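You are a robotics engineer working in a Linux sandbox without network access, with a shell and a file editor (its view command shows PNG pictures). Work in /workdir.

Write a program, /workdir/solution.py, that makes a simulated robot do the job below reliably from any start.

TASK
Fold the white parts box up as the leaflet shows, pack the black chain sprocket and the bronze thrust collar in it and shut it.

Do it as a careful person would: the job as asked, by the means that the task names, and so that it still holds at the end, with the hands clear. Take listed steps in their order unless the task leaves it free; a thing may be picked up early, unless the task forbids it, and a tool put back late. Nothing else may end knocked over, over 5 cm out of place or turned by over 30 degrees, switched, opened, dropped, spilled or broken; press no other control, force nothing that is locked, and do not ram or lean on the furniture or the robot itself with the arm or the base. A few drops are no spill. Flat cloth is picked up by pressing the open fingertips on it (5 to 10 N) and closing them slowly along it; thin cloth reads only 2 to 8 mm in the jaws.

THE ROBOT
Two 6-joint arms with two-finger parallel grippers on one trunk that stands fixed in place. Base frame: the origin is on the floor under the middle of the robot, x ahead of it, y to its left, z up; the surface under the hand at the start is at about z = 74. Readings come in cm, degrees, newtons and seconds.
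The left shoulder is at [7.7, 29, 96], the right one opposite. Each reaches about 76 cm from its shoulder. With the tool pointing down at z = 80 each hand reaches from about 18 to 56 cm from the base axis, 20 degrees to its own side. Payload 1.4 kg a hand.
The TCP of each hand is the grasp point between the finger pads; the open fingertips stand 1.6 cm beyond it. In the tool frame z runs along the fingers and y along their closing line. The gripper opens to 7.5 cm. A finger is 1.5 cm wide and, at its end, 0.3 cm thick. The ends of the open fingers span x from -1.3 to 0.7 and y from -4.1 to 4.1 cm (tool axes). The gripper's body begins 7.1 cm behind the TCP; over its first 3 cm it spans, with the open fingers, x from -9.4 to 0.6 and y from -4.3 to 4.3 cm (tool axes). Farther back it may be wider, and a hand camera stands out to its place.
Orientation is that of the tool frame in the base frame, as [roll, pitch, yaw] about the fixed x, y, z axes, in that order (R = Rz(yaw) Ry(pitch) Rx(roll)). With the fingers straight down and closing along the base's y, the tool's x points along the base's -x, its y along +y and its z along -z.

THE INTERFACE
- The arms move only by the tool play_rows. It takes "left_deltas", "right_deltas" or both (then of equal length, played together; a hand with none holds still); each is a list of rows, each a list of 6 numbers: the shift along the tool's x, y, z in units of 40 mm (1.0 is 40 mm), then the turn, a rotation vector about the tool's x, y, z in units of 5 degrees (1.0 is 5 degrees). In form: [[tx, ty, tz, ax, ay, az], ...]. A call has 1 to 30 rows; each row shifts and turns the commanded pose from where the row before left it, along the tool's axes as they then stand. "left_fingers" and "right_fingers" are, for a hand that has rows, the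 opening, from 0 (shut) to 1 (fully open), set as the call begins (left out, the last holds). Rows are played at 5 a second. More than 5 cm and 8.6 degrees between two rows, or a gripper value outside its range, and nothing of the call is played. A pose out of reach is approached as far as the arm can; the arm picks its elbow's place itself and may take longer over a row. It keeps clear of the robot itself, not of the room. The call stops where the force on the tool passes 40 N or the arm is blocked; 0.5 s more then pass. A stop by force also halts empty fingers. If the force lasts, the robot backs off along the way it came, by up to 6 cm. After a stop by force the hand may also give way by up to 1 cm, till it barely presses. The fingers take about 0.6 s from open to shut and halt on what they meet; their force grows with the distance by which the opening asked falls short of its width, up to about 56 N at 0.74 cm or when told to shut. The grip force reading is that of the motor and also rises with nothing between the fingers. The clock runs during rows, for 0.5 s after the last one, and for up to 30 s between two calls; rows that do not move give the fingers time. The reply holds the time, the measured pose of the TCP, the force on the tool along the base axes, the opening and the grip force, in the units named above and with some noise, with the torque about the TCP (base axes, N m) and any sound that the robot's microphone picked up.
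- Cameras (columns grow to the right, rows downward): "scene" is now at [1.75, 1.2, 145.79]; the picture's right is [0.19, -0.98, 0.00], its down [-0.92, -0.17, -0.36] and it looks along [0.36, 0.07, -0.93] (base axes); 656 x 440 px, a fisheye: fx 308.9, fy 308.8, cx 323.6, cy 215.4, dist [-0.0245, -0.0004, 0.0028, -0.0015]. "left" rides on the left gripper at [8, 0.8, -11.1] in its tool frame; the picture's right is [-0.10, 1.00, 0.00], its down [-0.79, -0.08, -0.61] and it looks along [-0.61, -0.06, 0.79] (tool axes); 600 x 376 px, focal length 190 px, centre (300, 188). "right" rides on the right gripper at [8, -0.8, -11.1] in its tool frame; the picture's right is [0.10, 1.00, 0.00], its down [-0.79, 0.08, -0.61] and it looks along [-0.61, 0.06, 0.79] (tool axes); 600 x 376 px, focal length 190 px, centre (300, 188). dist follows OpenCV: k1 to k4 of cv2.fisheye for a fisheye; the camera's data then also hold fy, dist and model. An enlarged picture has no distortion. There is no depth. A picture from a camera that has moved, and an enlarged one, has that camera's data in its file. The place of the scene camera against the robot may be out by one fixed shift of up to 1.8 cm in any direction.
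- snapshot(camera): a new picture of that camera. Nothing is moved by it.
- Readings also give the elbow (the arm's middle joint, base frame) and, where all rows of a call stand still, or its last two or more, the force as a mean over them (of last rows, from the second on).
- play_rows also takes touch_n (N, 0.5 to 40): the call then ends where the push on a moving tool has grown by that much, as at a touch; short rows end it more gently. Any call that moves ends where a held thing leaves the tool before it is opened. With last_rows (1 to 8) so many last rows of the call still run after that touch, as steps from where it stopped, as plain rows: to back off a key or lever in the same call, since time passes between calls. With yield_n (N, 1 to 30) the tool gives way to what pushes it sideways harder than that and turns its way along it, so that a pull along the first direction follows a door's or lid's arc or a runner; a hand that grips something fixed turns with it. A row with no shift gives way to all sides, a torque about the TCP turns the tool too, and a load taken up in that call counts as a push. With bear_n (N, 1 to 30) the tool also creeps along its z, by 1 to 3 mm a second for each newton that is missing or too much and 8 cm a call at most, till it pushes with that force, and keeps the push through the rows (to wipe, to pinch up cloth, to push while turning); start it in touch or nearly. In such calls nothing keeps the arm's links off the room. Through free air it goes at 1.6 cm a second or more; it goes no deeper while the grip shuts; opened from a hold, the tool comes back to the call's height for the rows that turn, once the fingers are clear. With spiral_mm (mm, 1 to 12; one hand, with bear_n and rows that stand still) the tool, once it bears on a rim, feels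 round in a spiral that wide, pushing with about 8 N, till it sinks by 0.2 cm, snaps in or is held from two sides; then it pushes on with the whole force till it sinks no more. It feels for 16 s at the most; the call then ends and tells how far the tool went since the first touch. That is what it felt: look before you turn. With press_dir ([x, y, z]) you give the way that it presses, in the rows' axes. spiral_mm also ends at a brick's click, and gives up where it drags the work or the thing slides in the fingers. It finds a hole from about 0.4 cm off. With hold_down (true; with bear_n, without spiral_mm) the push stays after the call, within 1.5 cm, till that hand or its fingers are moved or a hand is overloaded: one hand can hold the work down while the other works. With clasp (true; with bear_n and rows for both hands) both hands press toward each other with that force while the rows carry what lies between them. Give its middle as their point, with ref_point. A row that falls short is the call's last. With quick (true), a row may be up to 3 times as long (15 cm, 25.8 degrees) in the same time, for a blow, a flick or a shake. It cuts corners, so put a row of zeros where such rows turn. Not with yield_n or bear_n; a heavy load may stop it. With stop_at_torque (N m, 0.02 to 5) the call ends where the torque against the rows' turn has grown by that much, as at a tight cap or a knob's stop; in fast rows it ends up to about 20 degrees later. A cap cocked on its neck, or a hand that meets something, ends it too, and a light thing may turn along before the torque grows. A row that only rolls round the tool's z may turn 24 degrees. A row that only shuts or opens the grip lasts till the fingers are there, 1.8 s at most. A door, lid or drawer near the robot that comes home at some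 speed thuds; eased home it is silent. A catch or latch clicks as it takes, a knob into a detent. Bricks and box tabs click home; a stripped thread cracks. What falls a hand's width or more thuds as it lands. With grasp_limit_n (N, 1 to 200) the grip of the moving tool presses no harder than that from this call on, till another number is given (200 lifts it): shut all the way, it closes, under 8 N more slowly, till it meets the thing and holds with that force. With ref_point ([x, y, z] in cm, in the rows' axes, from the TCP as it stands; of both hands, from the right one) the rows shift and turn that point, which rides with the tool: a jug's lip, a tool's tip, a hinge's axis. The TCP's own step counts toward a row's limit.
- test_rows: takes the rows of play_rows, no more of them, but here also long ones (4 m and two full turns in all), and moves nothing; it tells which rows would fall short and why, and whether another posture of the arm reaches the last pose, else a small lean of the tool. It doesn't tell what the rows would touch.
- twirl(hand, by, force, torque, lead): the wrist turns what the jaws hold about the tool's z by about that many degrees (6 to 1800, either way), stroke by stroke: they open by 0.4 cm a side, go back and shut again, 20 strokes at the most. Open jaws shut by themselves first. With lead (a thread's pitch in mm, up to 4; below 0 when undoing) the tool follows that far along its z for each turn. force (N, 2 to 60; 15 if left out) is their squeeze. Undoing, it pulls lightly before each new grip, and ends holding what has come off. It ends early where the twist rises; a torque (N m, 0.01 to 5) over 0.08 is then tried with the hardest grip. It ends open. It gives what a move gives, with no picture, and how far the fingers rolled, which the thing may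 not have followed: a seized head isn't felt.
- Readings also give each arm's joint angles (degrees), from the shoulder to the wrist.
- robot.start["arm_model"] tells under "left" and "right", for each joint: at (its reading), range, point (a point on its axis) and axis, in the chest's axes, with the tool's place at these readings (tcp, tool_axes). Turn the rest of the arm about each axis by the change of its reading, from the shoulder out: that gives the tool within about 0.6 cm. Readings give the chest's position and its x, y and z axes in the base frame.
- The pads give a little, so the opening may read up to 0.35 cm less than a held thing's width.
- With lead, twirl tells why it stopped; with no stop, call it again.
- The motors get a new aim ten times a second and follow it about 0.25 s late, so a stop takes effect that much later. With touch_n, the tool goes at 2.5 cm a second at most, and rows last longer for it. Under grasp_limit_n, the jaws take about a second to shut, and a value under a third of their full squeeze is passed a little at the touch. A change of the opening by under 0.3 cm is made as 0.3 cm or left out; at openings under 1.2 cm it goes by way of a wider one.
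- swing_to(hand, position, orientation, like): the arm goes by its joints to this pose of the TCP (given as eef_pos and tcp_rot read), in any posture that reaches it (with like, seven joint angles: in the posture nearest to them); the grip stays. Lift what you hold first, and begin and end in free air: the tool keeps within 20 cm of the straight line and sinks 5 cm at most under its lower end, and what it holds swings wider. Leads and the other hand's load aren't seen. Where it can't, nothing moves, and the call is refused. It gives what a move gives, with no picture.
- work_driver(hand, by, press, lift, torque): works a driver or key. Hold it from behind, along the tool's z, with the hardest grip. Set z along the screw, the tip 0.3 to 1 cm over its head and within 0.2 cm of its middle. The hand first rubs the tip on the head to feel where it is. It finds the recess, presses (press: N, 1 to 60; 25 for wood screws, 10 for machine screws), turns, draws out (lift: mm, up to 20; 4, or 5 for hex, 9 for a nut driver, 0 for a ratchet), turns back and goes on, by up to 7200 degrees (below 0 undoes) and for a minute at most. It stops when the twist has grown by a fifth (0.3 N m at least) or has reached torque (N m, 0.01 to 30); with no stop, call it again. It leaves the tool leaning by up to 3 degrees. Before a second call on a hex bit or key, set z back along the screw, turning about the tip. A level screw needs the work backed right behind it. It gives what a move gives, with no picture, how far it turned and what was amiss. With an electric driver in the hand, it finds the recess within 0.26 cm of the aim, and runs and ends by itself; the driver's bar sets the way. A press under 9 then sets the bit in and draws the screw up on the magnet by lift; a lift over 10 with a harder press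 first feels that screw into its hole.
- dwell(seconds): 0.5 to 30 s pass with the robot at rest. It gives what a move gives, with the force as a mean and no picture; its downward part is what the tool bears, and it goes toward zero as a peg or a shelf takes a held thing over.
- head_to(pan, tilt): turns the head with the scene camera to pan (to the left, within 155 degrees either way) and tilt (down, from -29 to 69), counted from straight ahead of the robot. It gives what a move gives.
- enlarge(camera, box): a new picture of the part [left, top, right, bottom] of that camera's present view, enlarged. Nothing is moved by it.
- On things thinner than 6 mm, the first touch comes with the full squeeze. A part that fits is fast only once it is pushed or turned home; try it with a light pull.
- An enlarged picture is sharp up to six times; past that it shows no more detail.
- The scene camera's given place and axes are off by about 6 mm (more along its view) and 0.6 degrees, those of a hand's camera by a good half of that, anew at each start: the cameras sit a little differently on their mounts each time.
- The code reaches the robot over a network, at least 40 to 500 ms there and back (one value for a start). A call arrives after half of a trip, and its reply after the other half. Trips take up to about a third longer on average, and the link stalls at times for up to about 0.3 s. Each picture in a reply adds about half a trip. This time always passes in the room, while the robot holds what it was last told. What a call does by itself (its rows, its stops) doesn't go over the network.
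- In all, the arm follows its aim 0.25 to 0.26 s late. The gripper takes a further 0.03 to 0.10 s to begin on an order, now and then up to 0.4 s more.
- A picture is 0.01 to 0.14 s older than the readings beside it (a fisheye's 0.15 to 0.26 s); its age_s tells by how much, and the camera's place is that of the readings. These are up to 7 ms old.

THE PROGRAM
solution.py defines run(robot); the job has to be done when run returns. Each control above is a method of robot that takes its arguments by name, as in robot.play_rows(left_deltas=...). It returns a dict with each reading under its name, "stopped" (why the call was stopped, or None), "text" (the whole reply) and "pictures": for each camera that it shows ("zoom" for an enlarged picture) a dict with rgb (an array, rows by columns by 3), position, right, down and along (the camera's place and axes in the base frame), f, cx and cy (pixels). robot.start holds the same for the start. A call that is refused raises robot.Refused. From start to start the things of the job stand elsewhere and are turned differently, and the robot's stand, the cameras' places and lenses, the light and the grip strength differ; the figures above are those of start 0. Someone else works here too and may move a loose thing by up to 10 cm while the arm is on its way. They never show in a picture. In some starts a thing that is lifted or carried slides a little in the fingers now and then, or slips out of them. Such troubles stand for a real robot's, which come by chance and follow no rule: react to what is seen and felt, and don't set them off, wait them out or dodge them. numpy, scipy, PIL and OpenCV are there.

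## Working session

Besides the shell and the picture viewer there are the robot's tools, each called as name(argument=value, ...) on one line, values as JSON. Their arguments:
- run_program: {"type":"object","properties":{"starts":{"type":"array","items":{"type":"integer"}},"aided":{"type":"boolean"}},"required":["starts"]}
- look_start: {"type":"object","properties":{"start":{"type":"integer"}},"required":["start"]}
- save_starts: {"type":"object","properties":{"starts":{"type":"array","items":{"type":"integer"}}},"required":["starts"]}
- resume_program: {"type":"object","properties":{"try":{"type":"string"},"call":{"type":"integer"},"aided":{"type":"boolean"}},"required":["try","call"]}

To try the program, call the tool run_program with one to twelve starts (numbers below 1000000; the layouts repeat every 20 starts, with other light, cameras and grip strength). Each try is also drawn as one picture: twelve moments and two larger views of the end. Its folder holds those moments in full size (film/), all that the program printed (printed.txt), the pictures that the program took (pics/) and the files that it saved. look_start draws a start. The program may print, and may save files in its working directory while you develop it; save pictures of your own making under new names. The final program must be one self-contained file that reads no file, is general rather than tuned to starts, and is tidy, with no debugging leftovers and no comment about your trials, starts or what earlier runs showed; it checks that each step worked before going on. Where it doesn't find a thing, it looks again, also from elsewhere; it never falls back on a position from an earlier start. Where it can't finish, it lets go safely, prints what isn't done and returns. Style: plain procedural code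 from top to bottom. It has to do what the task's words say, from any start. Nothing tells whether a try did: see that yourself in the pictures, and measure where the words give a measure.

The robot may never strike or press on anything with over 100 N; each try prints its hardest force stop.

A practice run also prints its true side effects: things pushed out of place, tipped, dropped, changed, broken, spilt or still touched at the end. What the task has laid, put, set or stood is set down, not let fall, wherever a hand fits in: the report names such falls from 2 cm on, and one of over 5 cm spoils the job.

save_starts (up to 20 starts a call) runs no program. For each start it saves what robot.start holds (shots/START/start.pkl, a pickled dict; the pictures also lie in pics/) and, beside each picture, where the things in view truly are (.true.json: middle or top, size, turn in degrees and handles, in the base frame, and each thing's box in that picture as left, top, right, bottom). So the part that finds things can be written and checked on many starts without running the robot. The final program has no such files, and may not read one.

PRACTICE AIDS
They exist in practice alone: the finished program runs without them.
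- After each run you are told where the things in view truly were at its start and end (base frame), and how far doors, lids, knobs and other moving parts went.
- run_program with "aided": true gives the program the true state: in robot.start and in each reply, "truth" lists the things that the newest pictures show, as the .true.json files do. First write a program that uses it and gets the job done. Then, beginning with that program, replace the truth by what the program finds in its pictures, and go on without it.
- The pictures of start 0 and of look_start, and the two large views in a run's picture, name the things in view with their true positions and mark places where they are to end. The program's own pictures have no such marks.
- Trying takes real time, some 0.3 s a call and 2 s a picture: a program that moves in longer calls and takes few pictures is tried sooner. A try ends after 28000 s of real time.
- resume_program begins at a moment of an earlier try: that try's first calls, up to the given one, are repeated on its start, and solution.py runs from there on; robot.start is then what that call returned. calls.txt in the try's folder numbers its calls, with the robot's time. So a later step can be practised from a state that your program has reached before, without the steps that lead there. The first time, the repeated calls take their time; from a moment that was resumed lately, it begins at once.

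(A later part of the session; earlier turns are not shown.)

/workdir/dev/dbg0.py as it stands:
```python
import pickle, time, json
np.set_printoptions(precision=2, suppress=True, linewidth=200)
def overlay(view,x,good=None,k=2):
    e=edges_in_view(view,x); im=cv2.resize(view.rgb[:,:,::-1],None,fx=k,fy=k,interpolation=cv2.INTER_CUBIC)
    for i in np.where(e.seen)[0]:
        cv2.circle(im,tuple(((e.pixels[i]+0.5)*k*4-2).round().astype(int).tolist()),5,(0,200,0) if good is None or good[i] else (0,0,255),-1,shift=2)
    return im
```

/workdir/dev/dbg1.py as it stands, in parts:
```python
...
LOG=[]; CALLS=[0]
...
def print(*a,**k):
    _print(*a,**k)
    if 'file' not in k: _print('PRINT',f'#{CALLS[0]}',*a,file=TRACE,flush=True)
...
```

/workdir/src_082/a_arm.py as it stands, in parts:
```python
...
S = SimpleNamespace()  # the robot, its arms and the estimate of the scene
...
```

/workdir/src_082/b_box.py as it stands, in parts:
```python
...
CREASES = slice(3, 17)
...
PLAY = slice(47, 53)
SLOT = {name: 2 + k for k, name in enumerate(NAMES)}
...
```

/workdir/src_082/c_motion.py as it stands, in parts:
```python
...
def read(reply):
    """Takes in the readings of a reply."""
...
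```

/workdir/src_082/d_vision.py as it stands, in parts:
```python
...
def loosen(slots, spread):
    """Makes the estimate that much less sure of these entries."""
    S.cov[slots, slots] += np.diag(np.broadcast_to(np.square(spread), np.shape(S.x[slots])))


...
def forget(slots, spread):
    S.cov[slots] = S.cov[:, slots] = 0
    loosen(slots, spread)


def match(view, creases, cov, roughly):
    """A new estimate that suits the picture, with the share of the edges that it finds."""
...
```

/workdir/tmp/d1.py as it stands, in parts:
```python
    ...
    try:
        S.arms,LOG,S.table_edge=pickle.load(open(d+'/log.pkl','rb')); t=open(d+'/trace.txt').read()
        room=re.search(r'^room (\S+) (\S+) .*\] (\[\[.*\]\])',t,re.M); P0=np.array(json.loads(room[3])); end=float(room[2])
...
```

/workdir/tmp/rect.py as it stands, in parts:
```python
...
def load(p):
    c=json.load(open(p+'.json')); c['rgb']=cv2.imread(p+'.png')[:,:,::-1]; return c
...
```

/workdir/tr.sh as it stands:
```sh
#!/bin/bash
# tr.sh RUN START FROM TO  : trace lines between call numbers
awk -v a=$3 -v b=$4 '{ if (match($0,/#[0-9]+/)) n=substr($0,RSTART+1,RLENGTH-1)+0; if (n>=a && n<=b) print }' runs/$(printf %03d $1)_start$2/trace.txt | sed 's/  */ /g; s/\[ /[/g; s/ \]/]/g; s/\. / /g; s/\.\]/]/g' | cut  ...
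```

View /workdir/runs/082_start20/film.png

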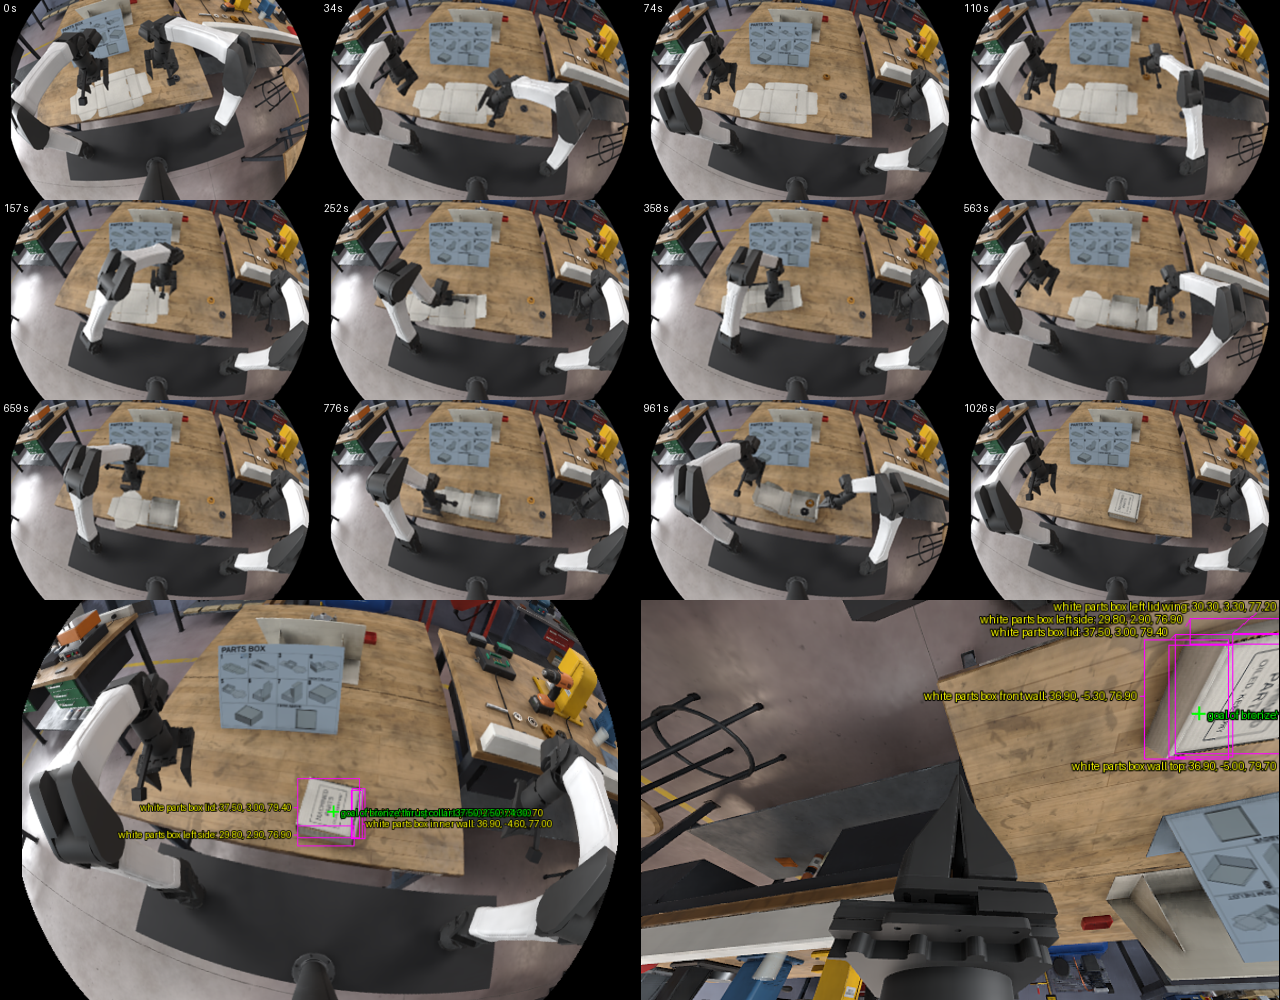

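```bash
cd /workdir; ./tr.sh 82 28 65 125 190; cat tmp/ov.py
```

```text
#65 set_down:7 r [9.8 -35.3 8.9] d [-0.1 0.3 -0.3] F [0 -1 -3] op 3.87 g 0 tip [49.9 -25.5 82.7] est [[53.9, -3.5], [29.0, -33.0]] bla[50.1, -26.3, 74.8]t0 bro[29.6, -33.2, 74.8]t0
parts [array([50., -26]), array([29., -33])]
== 131 #65 CHECKPOINT 0 B[30.0, 4.0, 74.1],19,0
#66 park:3 r [-16 -37.5 23.6] d [-0 0.1 -0.1] F [-2 3 -2] op 3.87 g 0 B[30.0, 4.0, 74.1],19,0
#67 travel:9 l [-0 0 9] d [-0.4 -0.2 -0] F [-2 5 -0] op 7.50 g 0 B[30.0, 4.0, 74.1],19,0
 look 9 #68 l ok=True 97/0.96 dpose [-0.9 0.3] 0.3 {} 0.1s B[30.0, 4.0, 74.1],19,0
#69 touch_down:2 l [-0 0 1.3] d [-0.4 -0.2 0.1] F [0 0 2] op 7.50 g 0 B[30.0, 4.0, 74.1],19,0
#70 touch_down:3 l [-0 0 0.3] d [-0.5 -0.1 0.1] F [0 0 13] op 7.49 g 0 B[30.0, 4.0, 74.1],19,0
#71 drag:6 l [-0 0 0.3] d [0.2 0.1 0] F [-6 1 8] op 7.50 g 0 B[35.2, 8.2, 74.1],25,0
#72 drag:7 l [-0 0 0.3] d [0.2 0.1 0] F [-1 3 10] op 7.50 g 0 B[35.2, 8.2, 74.1],25,0
#73 drag:8 l [-0 0 0.6] d [0.2 0.3 -0.2] F [0 -1 -3] op 7.50 g 0 B[35.2, 8.2, 74.2],25,0
== 149 #73 drag [35 9 0.3] B[35.2, 8.2, 74.2],25,0
#74 station:25 l [-0 0 9] d [-0.2 -0 -0.1] F [-0 0 -3] op 7.50 g 0 B[35.2, 8.2, 74.2],25,0
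 look 10 #75 l ok=True 110/1.00 dpose [-1 0.4] 0.1 {} 0.1s B[35.2, 8.2, 74.2],25,0
#76 travel:9 l [-0 0 9] d [-0.3 0 -0.2] F [3 -5 0] op 7.50 g 0 B[35.2, 8.2, 74.2],25,0
 look 11 #77 l ok=True 112/1.00 dpose [-1 0.4] 0.1 {} 0.1s B[35.2, 8.2, 74.2],25,0
#78 touch_down:2 l [-0 0 1.3] d [-0.3 -0.2 0.1] F [0 -0 2] op 7.50 g 0 B[35.2, 8.2, 74.2],25,0
#79 touch_down:3 l [-0 0 0.3] d [-0.4 -0 0.1] F [-1 1 12] op 7.49 g 0 B[35.2, 8.2, 74.1],25,0
#80 drag:6 l [-0 0 0.3] d [0.1 -1.1 0.1] F [-2 9 8] op 7.50 g 0 B[38.0, 5.1, 74.1],26,0
#81 drag:7 l [-0 0 0.3] d [-0.1 -1.1 0.1] F [0 3 9] op 7.49 g 0 B[38.0, 5.0, 74.1],26,0
#82 drag:8 l [-0 0 0.6] d [-0.3 -0.4 -0] F [1 -1 -2] op 7.50 g 0 B[38.0, 5.0, 74.2],26,0
== 163 #82 drag [36.5 6 0.4] B[38.0, 5.0, 74.2],26,0
#83 station:25 l [-0 0 9] d [-0.3 0.1 -0.4] F [-1 0 -2] op 7.50 g 0 B[38.0, 5.0, 74.2],26,0
 look 12 #84 l ok=True 122/1.00 dpose [-1 0.6] 0.7 {} 0.1s B[38.0, 5.0, 74.2],26,0
#85 park:3 l [4.6 34.7 23.6] d [-0.1 0.2 0.2] F [3 -0 2] op 7.50 g 0 B[38.0, 5.0, 74.2],26,0
#86 travel:9 r [-0 -15.6 10.1] d [0.5 0.5 0.3] F [-9 0 -0] op 7.47 g 0 B[38.0, 5.0, 74.2],26,0
 look 13 #87 r ok=True 170/0.99 dpose [-1.2 0.5] 0.6 {} 0.1s B[38.0, 5.0, 74.2],26,0
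#88 pin:2 r [-0 -16 1] d [0.3 0.1 0.5] F [-0 1 2] op 7.47 g 0 B[38.0, 5.0, 74.2],26,0
#89 pin:3 r [-0 -16 -0.3] d [0.1 0.1 0.5] F [1 1 9] op 7.46 g 0 B[38.0, 5.0, 74.2],26,0
#90 pin:4 r [-0 -16 -0] d [0.1 0.1 0.1] F [1 1 15] op 7.45 g 0 B[38.0, 5.0, 74.2],26,0
#91 pick_up:7 r [-0 -15.9 0.1] d [0.1 -0.9 -0.1] F [-3 -2 15] op 4.87 g 7 B[38.1, 4.9, 74.2],26,0
#92 pick_up:11 r [-0 -15.9 0.5] d [0.1 -1.1 -0.2] F [-4 -4 16] op 4.87 g 7 inner=7 B[38.1, 4.9, 74.2],26,0
#93 pick_up:11 r [-0 -15 1.8] d [0.2 -0.9 0.1] F [-6 -6 18] op 4.86 g 6 top=2 inner=43 B[38.1, 4.9, 74.2],26,0
#94 pick_up:13 r [-0 -15 1.8] d [0.2 -0.8 0.2] F [-1 -4 13] op 4.86 g 6 top=2 inner=44 B[38.0, 4.9, 74.2],26,0
#95 unpin:1 r [-0 -16.1 2.5] d [0.2 -0.9 0.1] F [6 2 3] op 7.42 g 0 inner=22 B[38.0, 4.9, 74.2],26,0
#96 unpin:2 r [-0 -16.7 5.3] d [-0 -0.3 -0.4] F [8 2 -1] op 7.46 g 0 inner=22 B[37.9, 5.0, 74.2],26,0
== 199 #96 pick_up inner r 0 inner=22 B[37.9, 5.0, 74.2],26,0
#97 travel:9 r [-0 -15.6 10.1] d [-0.2 -0.4 -0.3] F [1 1 -2] op 7.46 g 0 inner=22 B[37.9, 5.0, 74.2],26,0
 look 14 #98 r ok=True 162/0.99 dpose [-1.2 0.2] 0.3 {} 0.4s inner=22 B[37.9, 5.0, 74.2],26,0
== 201 #98 CHECKPOINT 1 inner=22 B[37.9, 5.0, 74.2],26,0
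#99 park:3 r [-27.8 -32.4 23.5] d [-0.3 -0.1 0.3] F [4 -2 2] op 7.46 g 0 inner=22 B[37.9, 5.0, 74.2],26,0
#100 travel:9 l [-0 0 9] d [-0.6 -0.2 -0] F [-3 5 -1] op 7.50 g 0 inner=22 B[37.9, 5.0, 74.2],26,0
 look 15 #101 l ok=True 171/0.99 dpose [-1.1 0.2] 0.2 {} 0.1s inner=22 B[37.9, 5.0, 74.2],26,0
#102 touch_down:2 l [-0 0 1.3] d [-0.4 -0.4 0.1] F [0 -1 2] op 7.50 g 0 inner=22 B[37.9, 5.0, 74.2],26,0
#103 touch_down:3 l [-0 0 0.3] d [-0.6 -0.1 0.1] F [1 -1 12] op 7.48 g 0 inner=22 B[37.9, 5.0, 74.1],26,0
#104 drag:6 l [-0 0 0.3] d [-1.1 0 0] F [-7 4 9] op 7.50 g 0 inner=22 B[38.8, 5.7, 74.1],27,0
#105 drag:7 l [-0 0 0.3] d [-1 0.1 0] F [-3 3 9] op 7.50 g 0 inner=22 B[38.8, 5.7, 74.1],27,0
#106 drag:8 l [-0 0 0.6] d [-1 0.2 -0.1] F [-1 -1 -2] op 7.50 g 0 inner=22 B[38.8, 5.7, 74.1],27,0
== 219 #106 drag [38 6 0.5] inner=22 B[38.8, 5.7, 74.1],27,0
#107 station:25 l [-0 0 9] d [-0.6 -0.3 -0.1] F [1 0 -3] op 7.50 g 0 inner=22 B[38.8, 5.7, 74.2],27,0
 look 16 #108 l ok=True 169/0.99 dpose [-1.1 0.3] 0.0 {} 0.1s inner=22 B[38.8, 5.7, 74.2],27,0
#109 travel:9 l [-0 0 9] d [-0.4 -0.3 -0.1] F [5 -5 -0] op 7.50 g 0 inner=22 B[38.8, 5.7, 74.2],27,0
 look 17 #110 l ok=True 171/0.99 dpose [-1.1 0.3] 0.1 {} 0.1s inner=22 B[38.8, 5.7, 74.2],27,0
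#111 touch_down:2 l [-0 0 1.3] d [-0.6 -0.5 0.2] F [1 -1 2] op 7.50 g 0 inner=22 B[38.8, 5.7, 74.2],27,0
#112 touch_down:3 l [-0 0 0.3] d [-0.8 -0.1 0.1] F [2 -2 12] op 7.49 g 0 inner=22 B[38.8, 5.7, 74.1],27,0
#113 drag:6 l [-0 0 0.3] d [-1 0.1 0.1] F [-5 4 9] op 7.50 g 0 inner=22 B[38.8, 5.7, 74.1],27,0
#114 drag:7 l [-0 0 0.3] d [-0.9 0.2 0.1] F [-5 5 9] op 7.49 g 0 inner=22 B[38.8, 5.7, 74.1],27,0
#115 drag:8 l [-0 0 0.6] d [-0.7 0 0] F [-1 1 -2] op 7.50 g 0 inner=22 B[38.9, 5.7, 74.2],27,0
== 233 #115 drag [38 6 0.5] inner=22 B[38.9, 5.7, 74.2],27,0
#116 station:25 l [-0 0 9] d [-0.5 -0.1 -0.1] F [0 2 -2] op 7.50 g 0 inner=22 B[38.9, 5.7, 74.2],27,0
 look 18 #117 l ok=True 169/0.99 dpose [-1.2 0.2] -0.1 {} 0.1s inner=22 B[38.9, 5.7, 74.2],27,0
#118 travel:9 l [-0 0 9] d [-0.4 -0.2 -0.1] F [4 -4 -1] op 7.50 g 0 inner=22 B[38.9, 5.7, 74.2],27,0
 look 19 #119 l ok=True 171/0.99 dpose [-1.2 0.3] 0.0 {} 0.1s inner=22 B[38.9, 5.7, 74.2],27,0
#120 touch_down:2 l [-0 0 1.3] d [-0.4 -0.4 0.2] F [-0 0 2] op 7.50 g 0 inner=22 B[38.9, 5.7, 74.2],27,0
#121 touch_down:3 l [-0 0 0.3] d [-0.6 0 0.1] F [-2 0 11] op 7.49 g 0 inner=22 B[38.8, 5.7, 74.1],27,0
#122 drag:6 l [-0 0 0.3] d [-1 0.1 0.1] F [-5 2 9] op 7.50 g 0 inner=22 B[38.9, 5.7, 74.1],27,0
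#123 drag:7 l [-0 0 0.3] d [-1 0.1 0.1] F [-3 2 9] op 7.50 g 0 inner=22 B[38.9, 5.7, 74.1],27,0
#124 drag:8 l [-0 0 0.6] d [-0.7 -0 0.1] F [-1 -1 -2] op 7.50 g 0 inner=22 B[38.9, 5.7, 74.2],27,0
== 247 #124 drag [38 6 0.5] inner=22 B[38.9, 5.7, 74.2],27,0
#125 station:25 l [-0 0 9] d [-0.6 -0.1 -0.1] F [0 0 -3] op 7.50 g 0 inner=22 B[38.9, 5.7, 74.2],27,0
# ov.py RUN START:LOOK ... : replays looks, montage of overlays (fit with the true creases if it fails)
import sys,json,pickle,glob,time
src=''.join(open(f).read() for f in sorted(glob.glob('src/[a-y]_*.py')))
exec(compile(src,'SRC','exec')); exec(open('dev/dbg0.py').read())
ims=[]; cache={}
for a in sys.argv[2:]:
    s,k=map(int,a.split(':'))
    if s not in cache: cache[s]=pickle.load(open(f'runs/{int(sys.argv[1]):03d}_start{s}/log.pkl','rb'))
    S.arms,LOG,S.table_edge=cache[s]; v,x0,c0,cr,xt,ro=LOG[k]
    S.x,S.cov=x0.copy(),c0.copy(); S.x[PLAY]=0; forget(PLAY,np.radians([0.1,0.1,0.1,0.25,0.25,0.25])); loosen(CREASES,0.02*(S.x[CREASES]>0.1))
    b=match(v,cr,S.cov,ro); print(a,v.name,f'{b.good.sum()}/{b.share:.2f}',cr,np.degrees(b.x[3:17]).round(),'\n   true',np.degrees(xt[3:17]).round(),(b.x-xt)[:3])
    im=overlay(v,b.x,b.good,2); ims.append(cv2.resize(im,(900,564),interpolation=cv2.INTER_AREA))
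if len(ims)%2: ims.append(ims[0]*0)
cv2.imwrite('tmp/a.png',np.vstack([np.hstack(ims[i:i+2]) for i in range(0,len(ims),2)]))
```

```bash
cd /workdir && export OMP_NUM_THREADS=1 && python3 tmp/ov.py 82 22:56 22:60 20:52 2>&1 | tail -5; grep -n "look" runs/082_start*/trace.txt | grep " r ok\| l ok" | grep "back=90 lid=[456]" | sed 's/runs.082_start//; s/trace.txt//' | cut -c1-150
```

```text
   true [90. 81. 98. 90. 62. 61. 90. 95. 90. 90. 89. 94. 90. 90.] [ 0.07 -0.47  0.04]
22:60 right 41/0.39 {'lid': (45, 93), 'flap': (45, 96)} [89. 84. 96. 90. 62. 78. 91. 97. 90. 90. 88. 94. 90. 90.] 
   true [90. 81. 98. 90. 60. 61. 90. 95. 90. 90. 89. 94. 90. 90.] [ 0.45 -0.42 -0.  ]
20:52 right 87/0.85 {} [88. 84. 96.  0.  0. 62. 91. 93. 90. 85. 90. 91. 90. 82.] 
   true [90. 88. 91.  0. -0. 62. 91. 92. 90. 85. 90. 91. 90. 83.] [ 0.71  0.17 -0.  ]
18/:709:  look 99 #668 l ok=True 94/0.82 dpose [0.2 0.3] -0.6 {'top': 3.1, 'inner': -2.8} 2.4s front=90 top=80 inner=99 back=90 lid=59 flap=56 w-=98 e
19/:612:  look 70 #586 r ok=True 89/0.78 dpose [ 1.5 -0.6] -0.8 {'front': 2.4, 'top': -7.9, 'inner': 5.5, 'flap': 9.7} 4.9s front=90 top=89 inner=91 b
20/:527:  look 56 #507 r ok=True 94/0.77 dpose [0.5 0.2] 0.8 {'top': -4.3, 'inner': 4.7, 'flap': 5.7} 6.3s front=90 top=88 inner=91 back=90 lid=60 fla
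21/:784:  look 81 #746 r ok=True 98/0.78 dpose [-0.4  1.2] 2.2 {'top': 4.0, 'inner': -2.4, 'flap': 12.7} 4.6s front=90 top=81 inner=98 back=90 lid=55 
21/:786:  look 82 #748 r ok=True 117/0.84 dpose [-0.3  1.2] 2.8 {'top': 4.0, 'inner': -2.6, 'flap': 5.1} 2.2s front=90 top=81 inner=98 back=90 lid=59 
22/:533:  look 56 #513 r ok=False 0/0.00 dpose [ 0.2 -0.1] 2.0 {'top': 2.2, 'lid': -5.1, 'flap': -3.6} 4.9s front=90 top=81 inner=98 back=90 lid=62 fl
22/:561:  look 60 #540 r ok=False 0/0.00 dpose [ 0.5 -0.1] -0.0 {'top': 2.3, 'lid': -2.6, 'flap': -2.1, 'w-': 2.1} 4.9s front=90 top=81 inner=98 back=
22/:589:  look 64 #567 r ok=False 0/0.00 dpose [0.6 0.1] -0.0 {'top': 2.4, 'lid': -2.2} 6.1s front=90 top=81 inner=98 back=90 lid=59 flap=61 s-=90 w-=
22/:617:  look 68 #594 r ok=False 0/0.00 dpose [0.5 0.2] 0.3 {'front': -2.6, 'top': 2.3} 4.8s front=90 top=81 inner=98 back=90 lid=59 flap=61 s-=90 w-
22/:645:  look 72 #621 r ok=False 0/0.00 dpose [0.4 0.7] 0.5 {'front': -4.4, 'top': 2.2, 'w+': 2.1} 4.6s front=90 top=81 inner=98 back=90 lid=58 flap=
22/:673:  look 76 #648 r ok=False 0/0.00 dpose [0.4 0.2] 0.1 {'front': -4.6, 'lid': -2.5, 'w+': 2.7} 5.0s front=90 top=81 inner=98 back=90 lid=60 flap
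24/:672:  look 77 #642 r ok=True 94/0.77 dpose [-0.6 -0.3] 0.1 {'top': -4.6, 'inner': 5.2, 'flap': 4.0} 4.8s front=90 top=88 inner=91 back=90 lid=61 f
26/:567:  look 62 #541 r ok=True 94/0.78 dpose [ 0.  -0.1] 0.7 {'flap': 3.7} 5.1s front=90 top=84 inner=95 back=90 lid=60 flap=59 s-=90 w-=88 e--=90 e
29/:548:  look 60 #523 r ok=True 109/0.89 dpose [-2.4 -0.3] -0.2 {'top': 3.7, 'inner': -3.5, 'back': -2.1} 4.9s front=90 top=79 inner=100 back=90 lid=
30/:677:  look 70 #644 r ok=True 91/0.78 dpose [-1.2  0.1] 0.0 {'top': -7.9, 'inner': 8.0, 'flap': 3.1} 4.8s front=90 top=91 inner=88 back=90 lid=61 f
33/:605:  look 65 #573 r ok=True 94/0.78 dpose [-1.2 -0.9] -0.3 {} 5.8s front=90 top=83 inner=96 back=90 lid=61 flap=61 s-=90 w-=91 e--=90 e-+=90 w+=9
35/:564:  look 61 #538 r ok=True 87/0.77 dpose [-0.6 -0.3] 0.4 {'top': -4.3, 'inner': 3.9} 5.1s front=90 top=87 inner=92 back=90 lid=58 flap=59 s-=90 
```

```bash
cd /workdir && export OMP_NUM_THREADS=1 && python3 tmp/ov.py 82 22:56 22:60 20:56 21:81 2>&1 | tail -8 | cut -c1-200
```

```text
22:56 right 56/0.53 {'lid': (45, 93), 'flap': (45, 96)} [90. 83. 96. 90. 63. 72. 91. 96. 90. 90. 88. 94. 90. 90.] 
   true [90. 81. 98. 90. 62. 61. 90. 95. 90. 90. 89. 94. 90. 90.] [ 0.07 -0.47  0.04]
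22:60 right 41/0.39 {'lid': (45, 93), 'flap': (45, 96)} [89. 84. 96. 90. 62. 78. 91. 97. 90. 90. 88. 94. 90. 90.] 
   true [90. 81. 98. 90. 60. 61. 90. 95. 90. 90. 89. 94. 90. 90.] [ 0.45 -0.42 -0.  ]
20:56 right 93/0.76 {'lid': (45, 93), 'flap': (45, 96)} [89. 84. 96. 90. 60. 62. 91. 93. 90. 90. 89. 90. 90. 90.] 
   true [90. 88. 91. 90. 60. 60. 90. 92. 90. 90. 89. 91. 90. 90.] [0.42 0.2  0.02]
21:81 right 98/0.78 {'lid': (45, 93), 'flap': (45, 96)} [90. 85. 96. 91. 54. 73. 90. 92. 90. 90. 91. 95. 90. 90.] 
   true [90. 81. 98. 90. 55. 60. 89. 90. 90. 90. 91. 95. 90. 90.] [-0.42  1.25  0.04]
```

View /workdir/tmp/a.png

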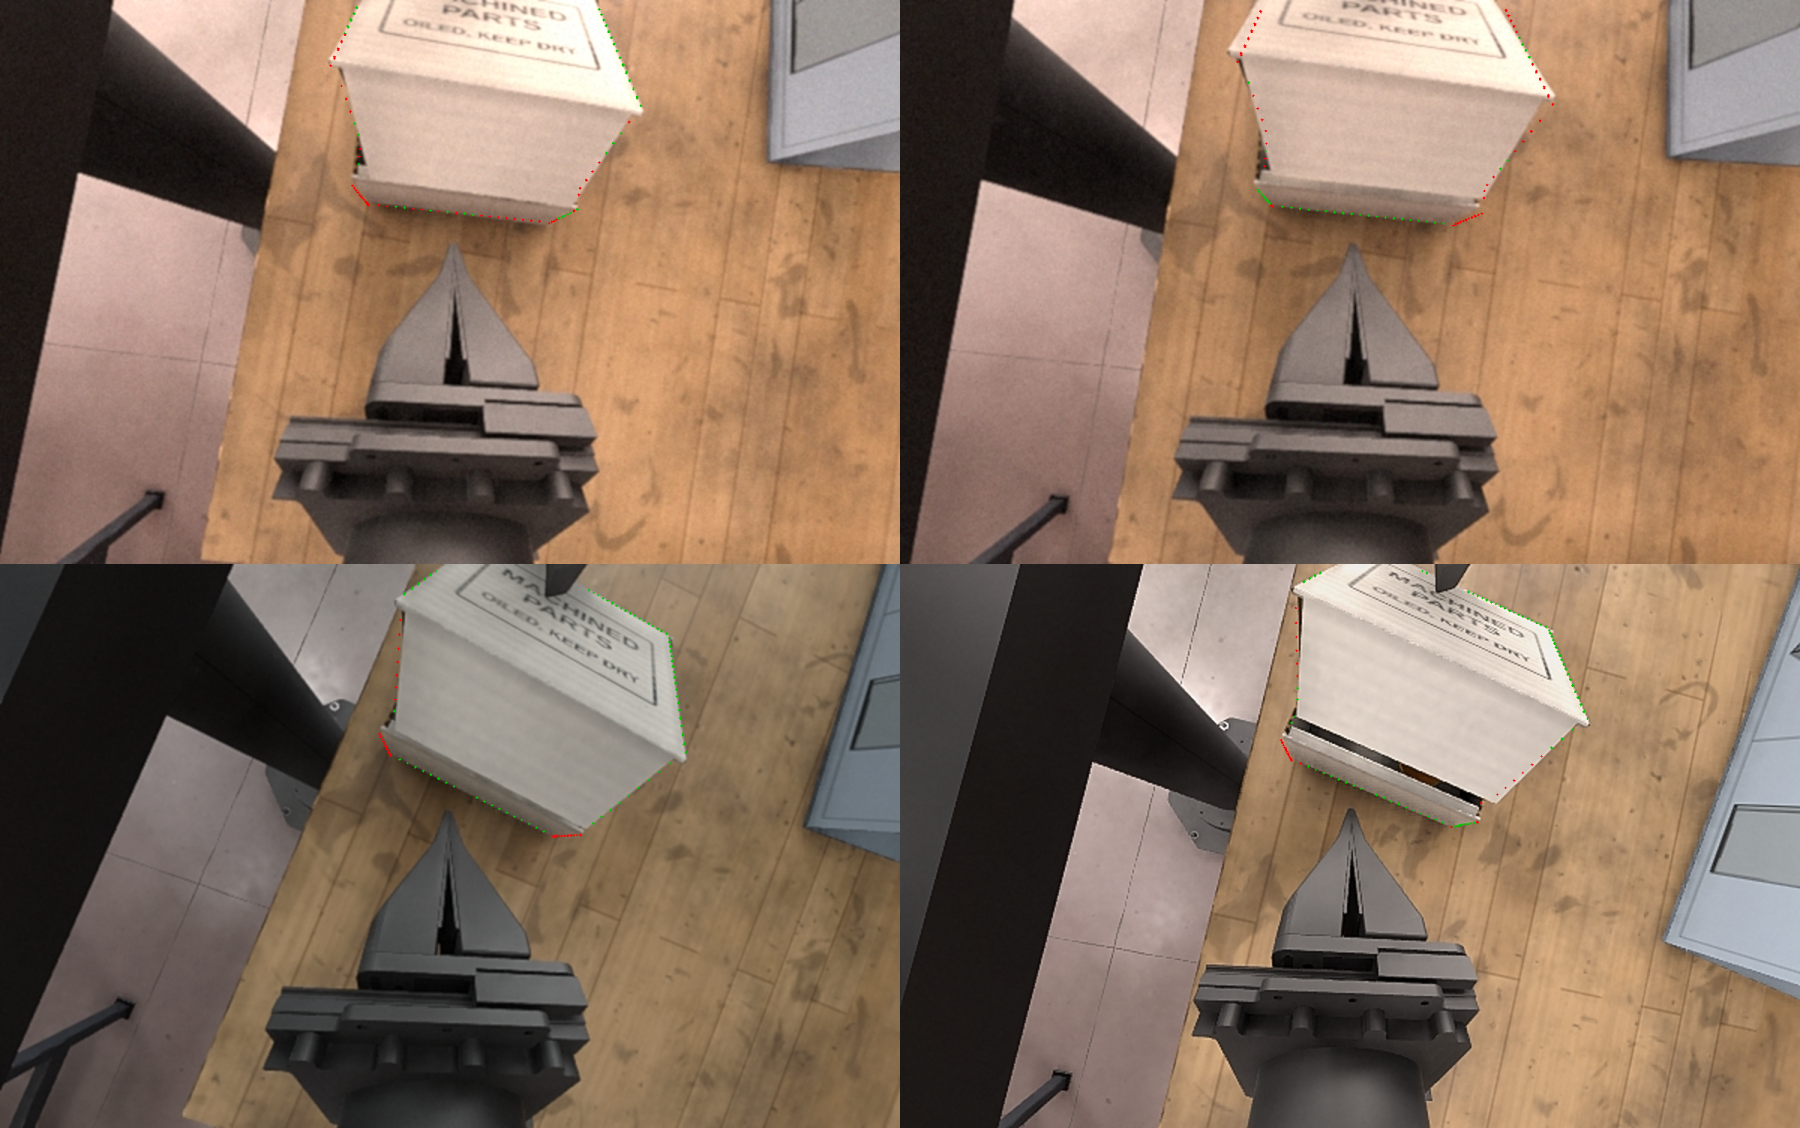

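```bash
cd /workdir && export OMP_NUM_THREADS=1 && cat > tmp/v8.py <<'EOF'
# replays watch looks of a run with variants of the play prior
import sys,json,pickle,glob,time
src=''.join(open(f).read() for f in sorted(glob.glob('src/[a-y]_*.py')))
exec(compile(src,'SRC','exec')); exec(open('dev/dbg0.py').read())
run=int(sys.argv[1])
for d in sorted(glob.glob(f'runs/{run:03d}_start*')):
    s=d.split('start')[1]
    if len(sys.argv)>2 and s not in sys.argv[2:]: continue
    S.arms,LOG,S.table_edge=pickle.load(open(d+'/log.pkl','rb'))
    for k,(v,x0,c0,cr,xt,ro) in enumerate(LOG):
        if 'lid' in cr and 'back' not in cr and 'flap' in cr:
            out=[]
            for f in (1,4,8):
                S.x,S.cov=x0.copy(),c0.copy(); S.x[PLAY]=0; forget(PLAY,f*np.radians([0.1,0.1,0.1,0.25,0.25,0.25])); loosen(CREASES,0.02*(S.x[CREASES]>0.1))
                b=match(v,cr,S.cov,ro); e=np.degrees(b.x-xt)
                out.append(f"{b.good.sum():3d}/{b.share:.2f} L{e[SLOT['lid']]+e[SLOT['back']]:4.0f} F{e[SLOT['flap']]:4.0f} d{(b.x-x0)[:2].round(1)}")
            print(s,k,f"{np.degrees(xt[SLOT['lid']]+xt[SLOT['back']]):.0f}",' | '.join(out),np.degrees(b.x[PLAY]).round(1),flush=True)
EOF
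(python3 tmp/v8.py 82 22 20 21 19 > tmp/o1.txt &  python3 tmp/v8.py 82 18 24 26 29 30 33 35 > tmp/o2.txt; wait); cat tmp/o1.txt tmp/o2.txt | sed 's/  */ /g'
```

```text
19 70 152 71/0.63 L 1 F 3 d[ 0.1 -0.3] | 98/0.86 L -0 F 3 d[-0. -0.2] | 95/0.83 L -0 F 4 d[-0.2 -0.1] [ 0.3 0. -0. 0.2 -0.4 -0.9]
19 71 172 105/0.82 L -0 F -21 d[-0. -0.] | 106/0.82 L -1 F -21 d[0. 0.] | 106/0.82 L -1 F -21 d[-0. 0.] [ 0. -0.1 -0. -0.1 -0.2 -0.1]
20 56 150 93/0.76 L -0 F 3 d[ 0.1 -0.6] | 96/0.79 L -0 F 3 d[-0. -0.5] | 98/0.81 L 0 F 3 d[-0.2 -0.3] [ 0.4 0.2 -0. -0.3 -0.2 -0.9]
20 57 169 137/0.93 L -0 F -26 d[0.1 0. ] | 137/0.93 L -0 F -27 d[0. 0.1] | 137/0.93 L -0 F -27 d[0. 0.1] [-0. -0.1 -0. 0.2 -0. -0.2]
21 81 146 98/0.78 L -1 F 13 d[ 0. -0.7] | 104/0.87 L -0 F 1 d[ 0.1 -0.4] | 105/0.88 L -0 F 2 d[ 0.1 -0.3] [ 0.3 -0. -0.1 -0.7 -0.7 -0.5]
21 82 150 117/0.84 L -1 F 5 d[-0. -0.5] | 122/0.87 L -1 F 2 d[ 0.1 -0.3] | 125/0.89 L -0 F 5 d[ 0.1 -0.2] [ 0.2 -0. -0. -0.8 -0.5 -0. ]
21 83 173 133/0.88 L -0 F -21 d[-0.1 0.1] | 132/0.87 L -1 F -21 d[0. 0.1] | 132/0.87 L -1 F -22 d[0.1 0. ] [-0.1 -0.1 -0.1 -0.3 -0.1 0.1]
22 56 153 56/0.53 L 1 F 11 d[-0.1 -0.3] | 65/0.63 L 0 F 3 d[-0.1 -0.2] | 69/0.67 L -0 F 0 d[-0.2 0. ] [ 0.1 -0.1 -0.1 0.1 -0.6 -0.8]
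22 60 150 41/0.39 L 2 F 17 d[-0.1 -0.4] | 65/0.62 L -0 F 9 d[-0.1 -0.2] | 64/0.63 L -0 F -1 d[-0.1 0.1] [-0.1 -0.1 -0.2 -0.1 -0.6 0. ]
22 64 150 40/0.37 L 2 F 17 d[ 0. -0.5] | 71/0.66 L -0 F 10 d[-0.2 -0.3] | 68/0.66 L -0 F -3 d[-0.1 -0. ] [-0. -0.1 -0.1 -0.2 -0.6 0.1]
22 68 149 63/0.50 L 10 F 1 d[-0.1 -0.5] | 57/0.50 L -0 F 17 d[-0. -0.2] | 73/0.67 L -0 F -3 d[-0.2 0. ] [-0. -0.1 -0.2 -0.2 -0.6 0.1]
22 72 147 34/0.35 L 2 F -4 d[-0.2 -0.4] | 74/0.70 L -0 F -2 d[-0.2 -0.5] | 63/0.50 L 2 F -16 d[-0.1 0. ] [-0. -0.3 -0.2 0.2 -2.4 0.1]
22 76 150 43/0.43 L 1 F 4 d[-0.2 -0.3] | 68/0.66 L -0 F -1 d[-0.1 -0.1] | 55/0.51 L 0 F 8 d[-0. -0.1] [ 0.1 -0. -0. 0.1 -1.1 0. ]
18 99 149 94/0.82 L -0 F 1 d[0.1 0.1] | 94/0.82 L -0 F 1 d[0. 0.1] | 93/0.81 L -0 F -0 d[0. 0.] [ 0.1 0.1 0.1 0.3 -0. -0.2]
18 100 177 125/0.84 L -1 F -19 d[-0. 0.1] | 145/0.96 L -1 F -18 d[-0.1 0.1] | 144/0.96 L -1 F -18 d[-0.1 0.1] [0.1 0. 0. 0.3 0.2 0.4]
24 77 151 94/0.76 L -0 F 6 d[-0.2 -0.4] | 90/0.73 L -0 F 8 d[-0.3 -0.3] | 93/0.77 L 0 F 4 d[-0.4 -0.2] [ 0.2 0.2 -0.1 -0.1 -0.1 -0.6]
24 78 171 117/0.80 L -0 F -24 d[-0.1 -0. ] | 117/0.80 L -0 F -24 d[-0.1 -0. ] | 115/0.78 L 0 F -23 d[-0.1 -0. ] [0. 0.1 0. 0. 0. 0.2]
26 62 150 93/0.78 L -0 F 7 d[ 0. -0.4] | 93/0.78 L 0 F 6 d[-0.1 -0.3] | 93/0.79 L 0 F 6 d[-0.1 -0.2] [ 0.3 0.1 -0. -0.3 -0. -0.6]
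26 63 169 125/0.83 L -0 F -25 d[-0.1 0.1] | 125/0.83 L -0 F -25 d[-0.1 0. ] | 125/0.83 L -0 F -25 d[-0. 0.] [-0.1 0. -0. -0.1 -0. 0.1]
29 60 150 77/0.60 L 1 F 8 d[ 0.3 -0.5] | 104/0.86 L -0 F 4 d[-0.2 -0.6] | 100/0.83 L -0 F 7 d[-0.3 -0.4] [ 0.6 0.3 -0. -0.3 0.4 -0.7]
29 61 171 126/0.83 L -1 F -25 d[-0.1 -0.1] | 125/0.83 L -1 F -24 d[-0.1 -0.1] | 124/0.82 L -1 F -24 d[-0.1 -0.1] [0. 0.1 0. 0. 0.3 0.2]
30 70 151 91/0.78 L -0 F 3 d[-0.1 -0.3] | 91/0.78 L 0 F 2 d[-0.2 -0.2] | 88/0.77 L 0 F 4 d[-0.2 -0.2] [ 0.3 0.2 -0. -0.3 0. -0.6]
30 71 169 120/0.79 L -0 F -27 d[ 0. -0.1] | 120/0.79 L -0 F -26 d[-0. -0.1] | 120/0.79 L -0 F -26 d[-0. -0.1] [ 0.1 0.1 0. -0. -0. -0. ]
33 65 151 93/0.78 L -0 F 2 d[ 0.2 -0.5] | 80/0.67 L -0 F -6 d[-0. -0.5] | 87/0.74 L -0 F 7 d[-0.1 -0.3] [ 0.5 0.2 0. -0.3 0.2 -0.7]
33 66 172 107/0.77 L -0 F -24 d[-0.1 0.1] | 106/0.77 L -0 F -23 d[-0.1 0. ] | 80/0.58 L 3 F -21 d[-0.1 0. ] [-0.1 0.1 -0. -0.2 0.2 0.1]
35 61 149 81/0.69 L 0 F 3 d[ 0.4 -0.3] | 90/0.80 L 0 F 1 d[ 0.3 -0.2] | 94/0.85 L 0 F 1 d[ 0.1 -0.1] [ 0.4 0. 0. -0.3 -0.1 -1.3]
35 62 174 110/0.79 L -0 F -20 d[0.1 0. ] | 113/0.80 L -0 F -20 d[0.1 0. ] | 112/0.79 L -0 F -20 d[0.1 0. ] [-0. 0. 0. -0.3 -0. -0.3]
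```

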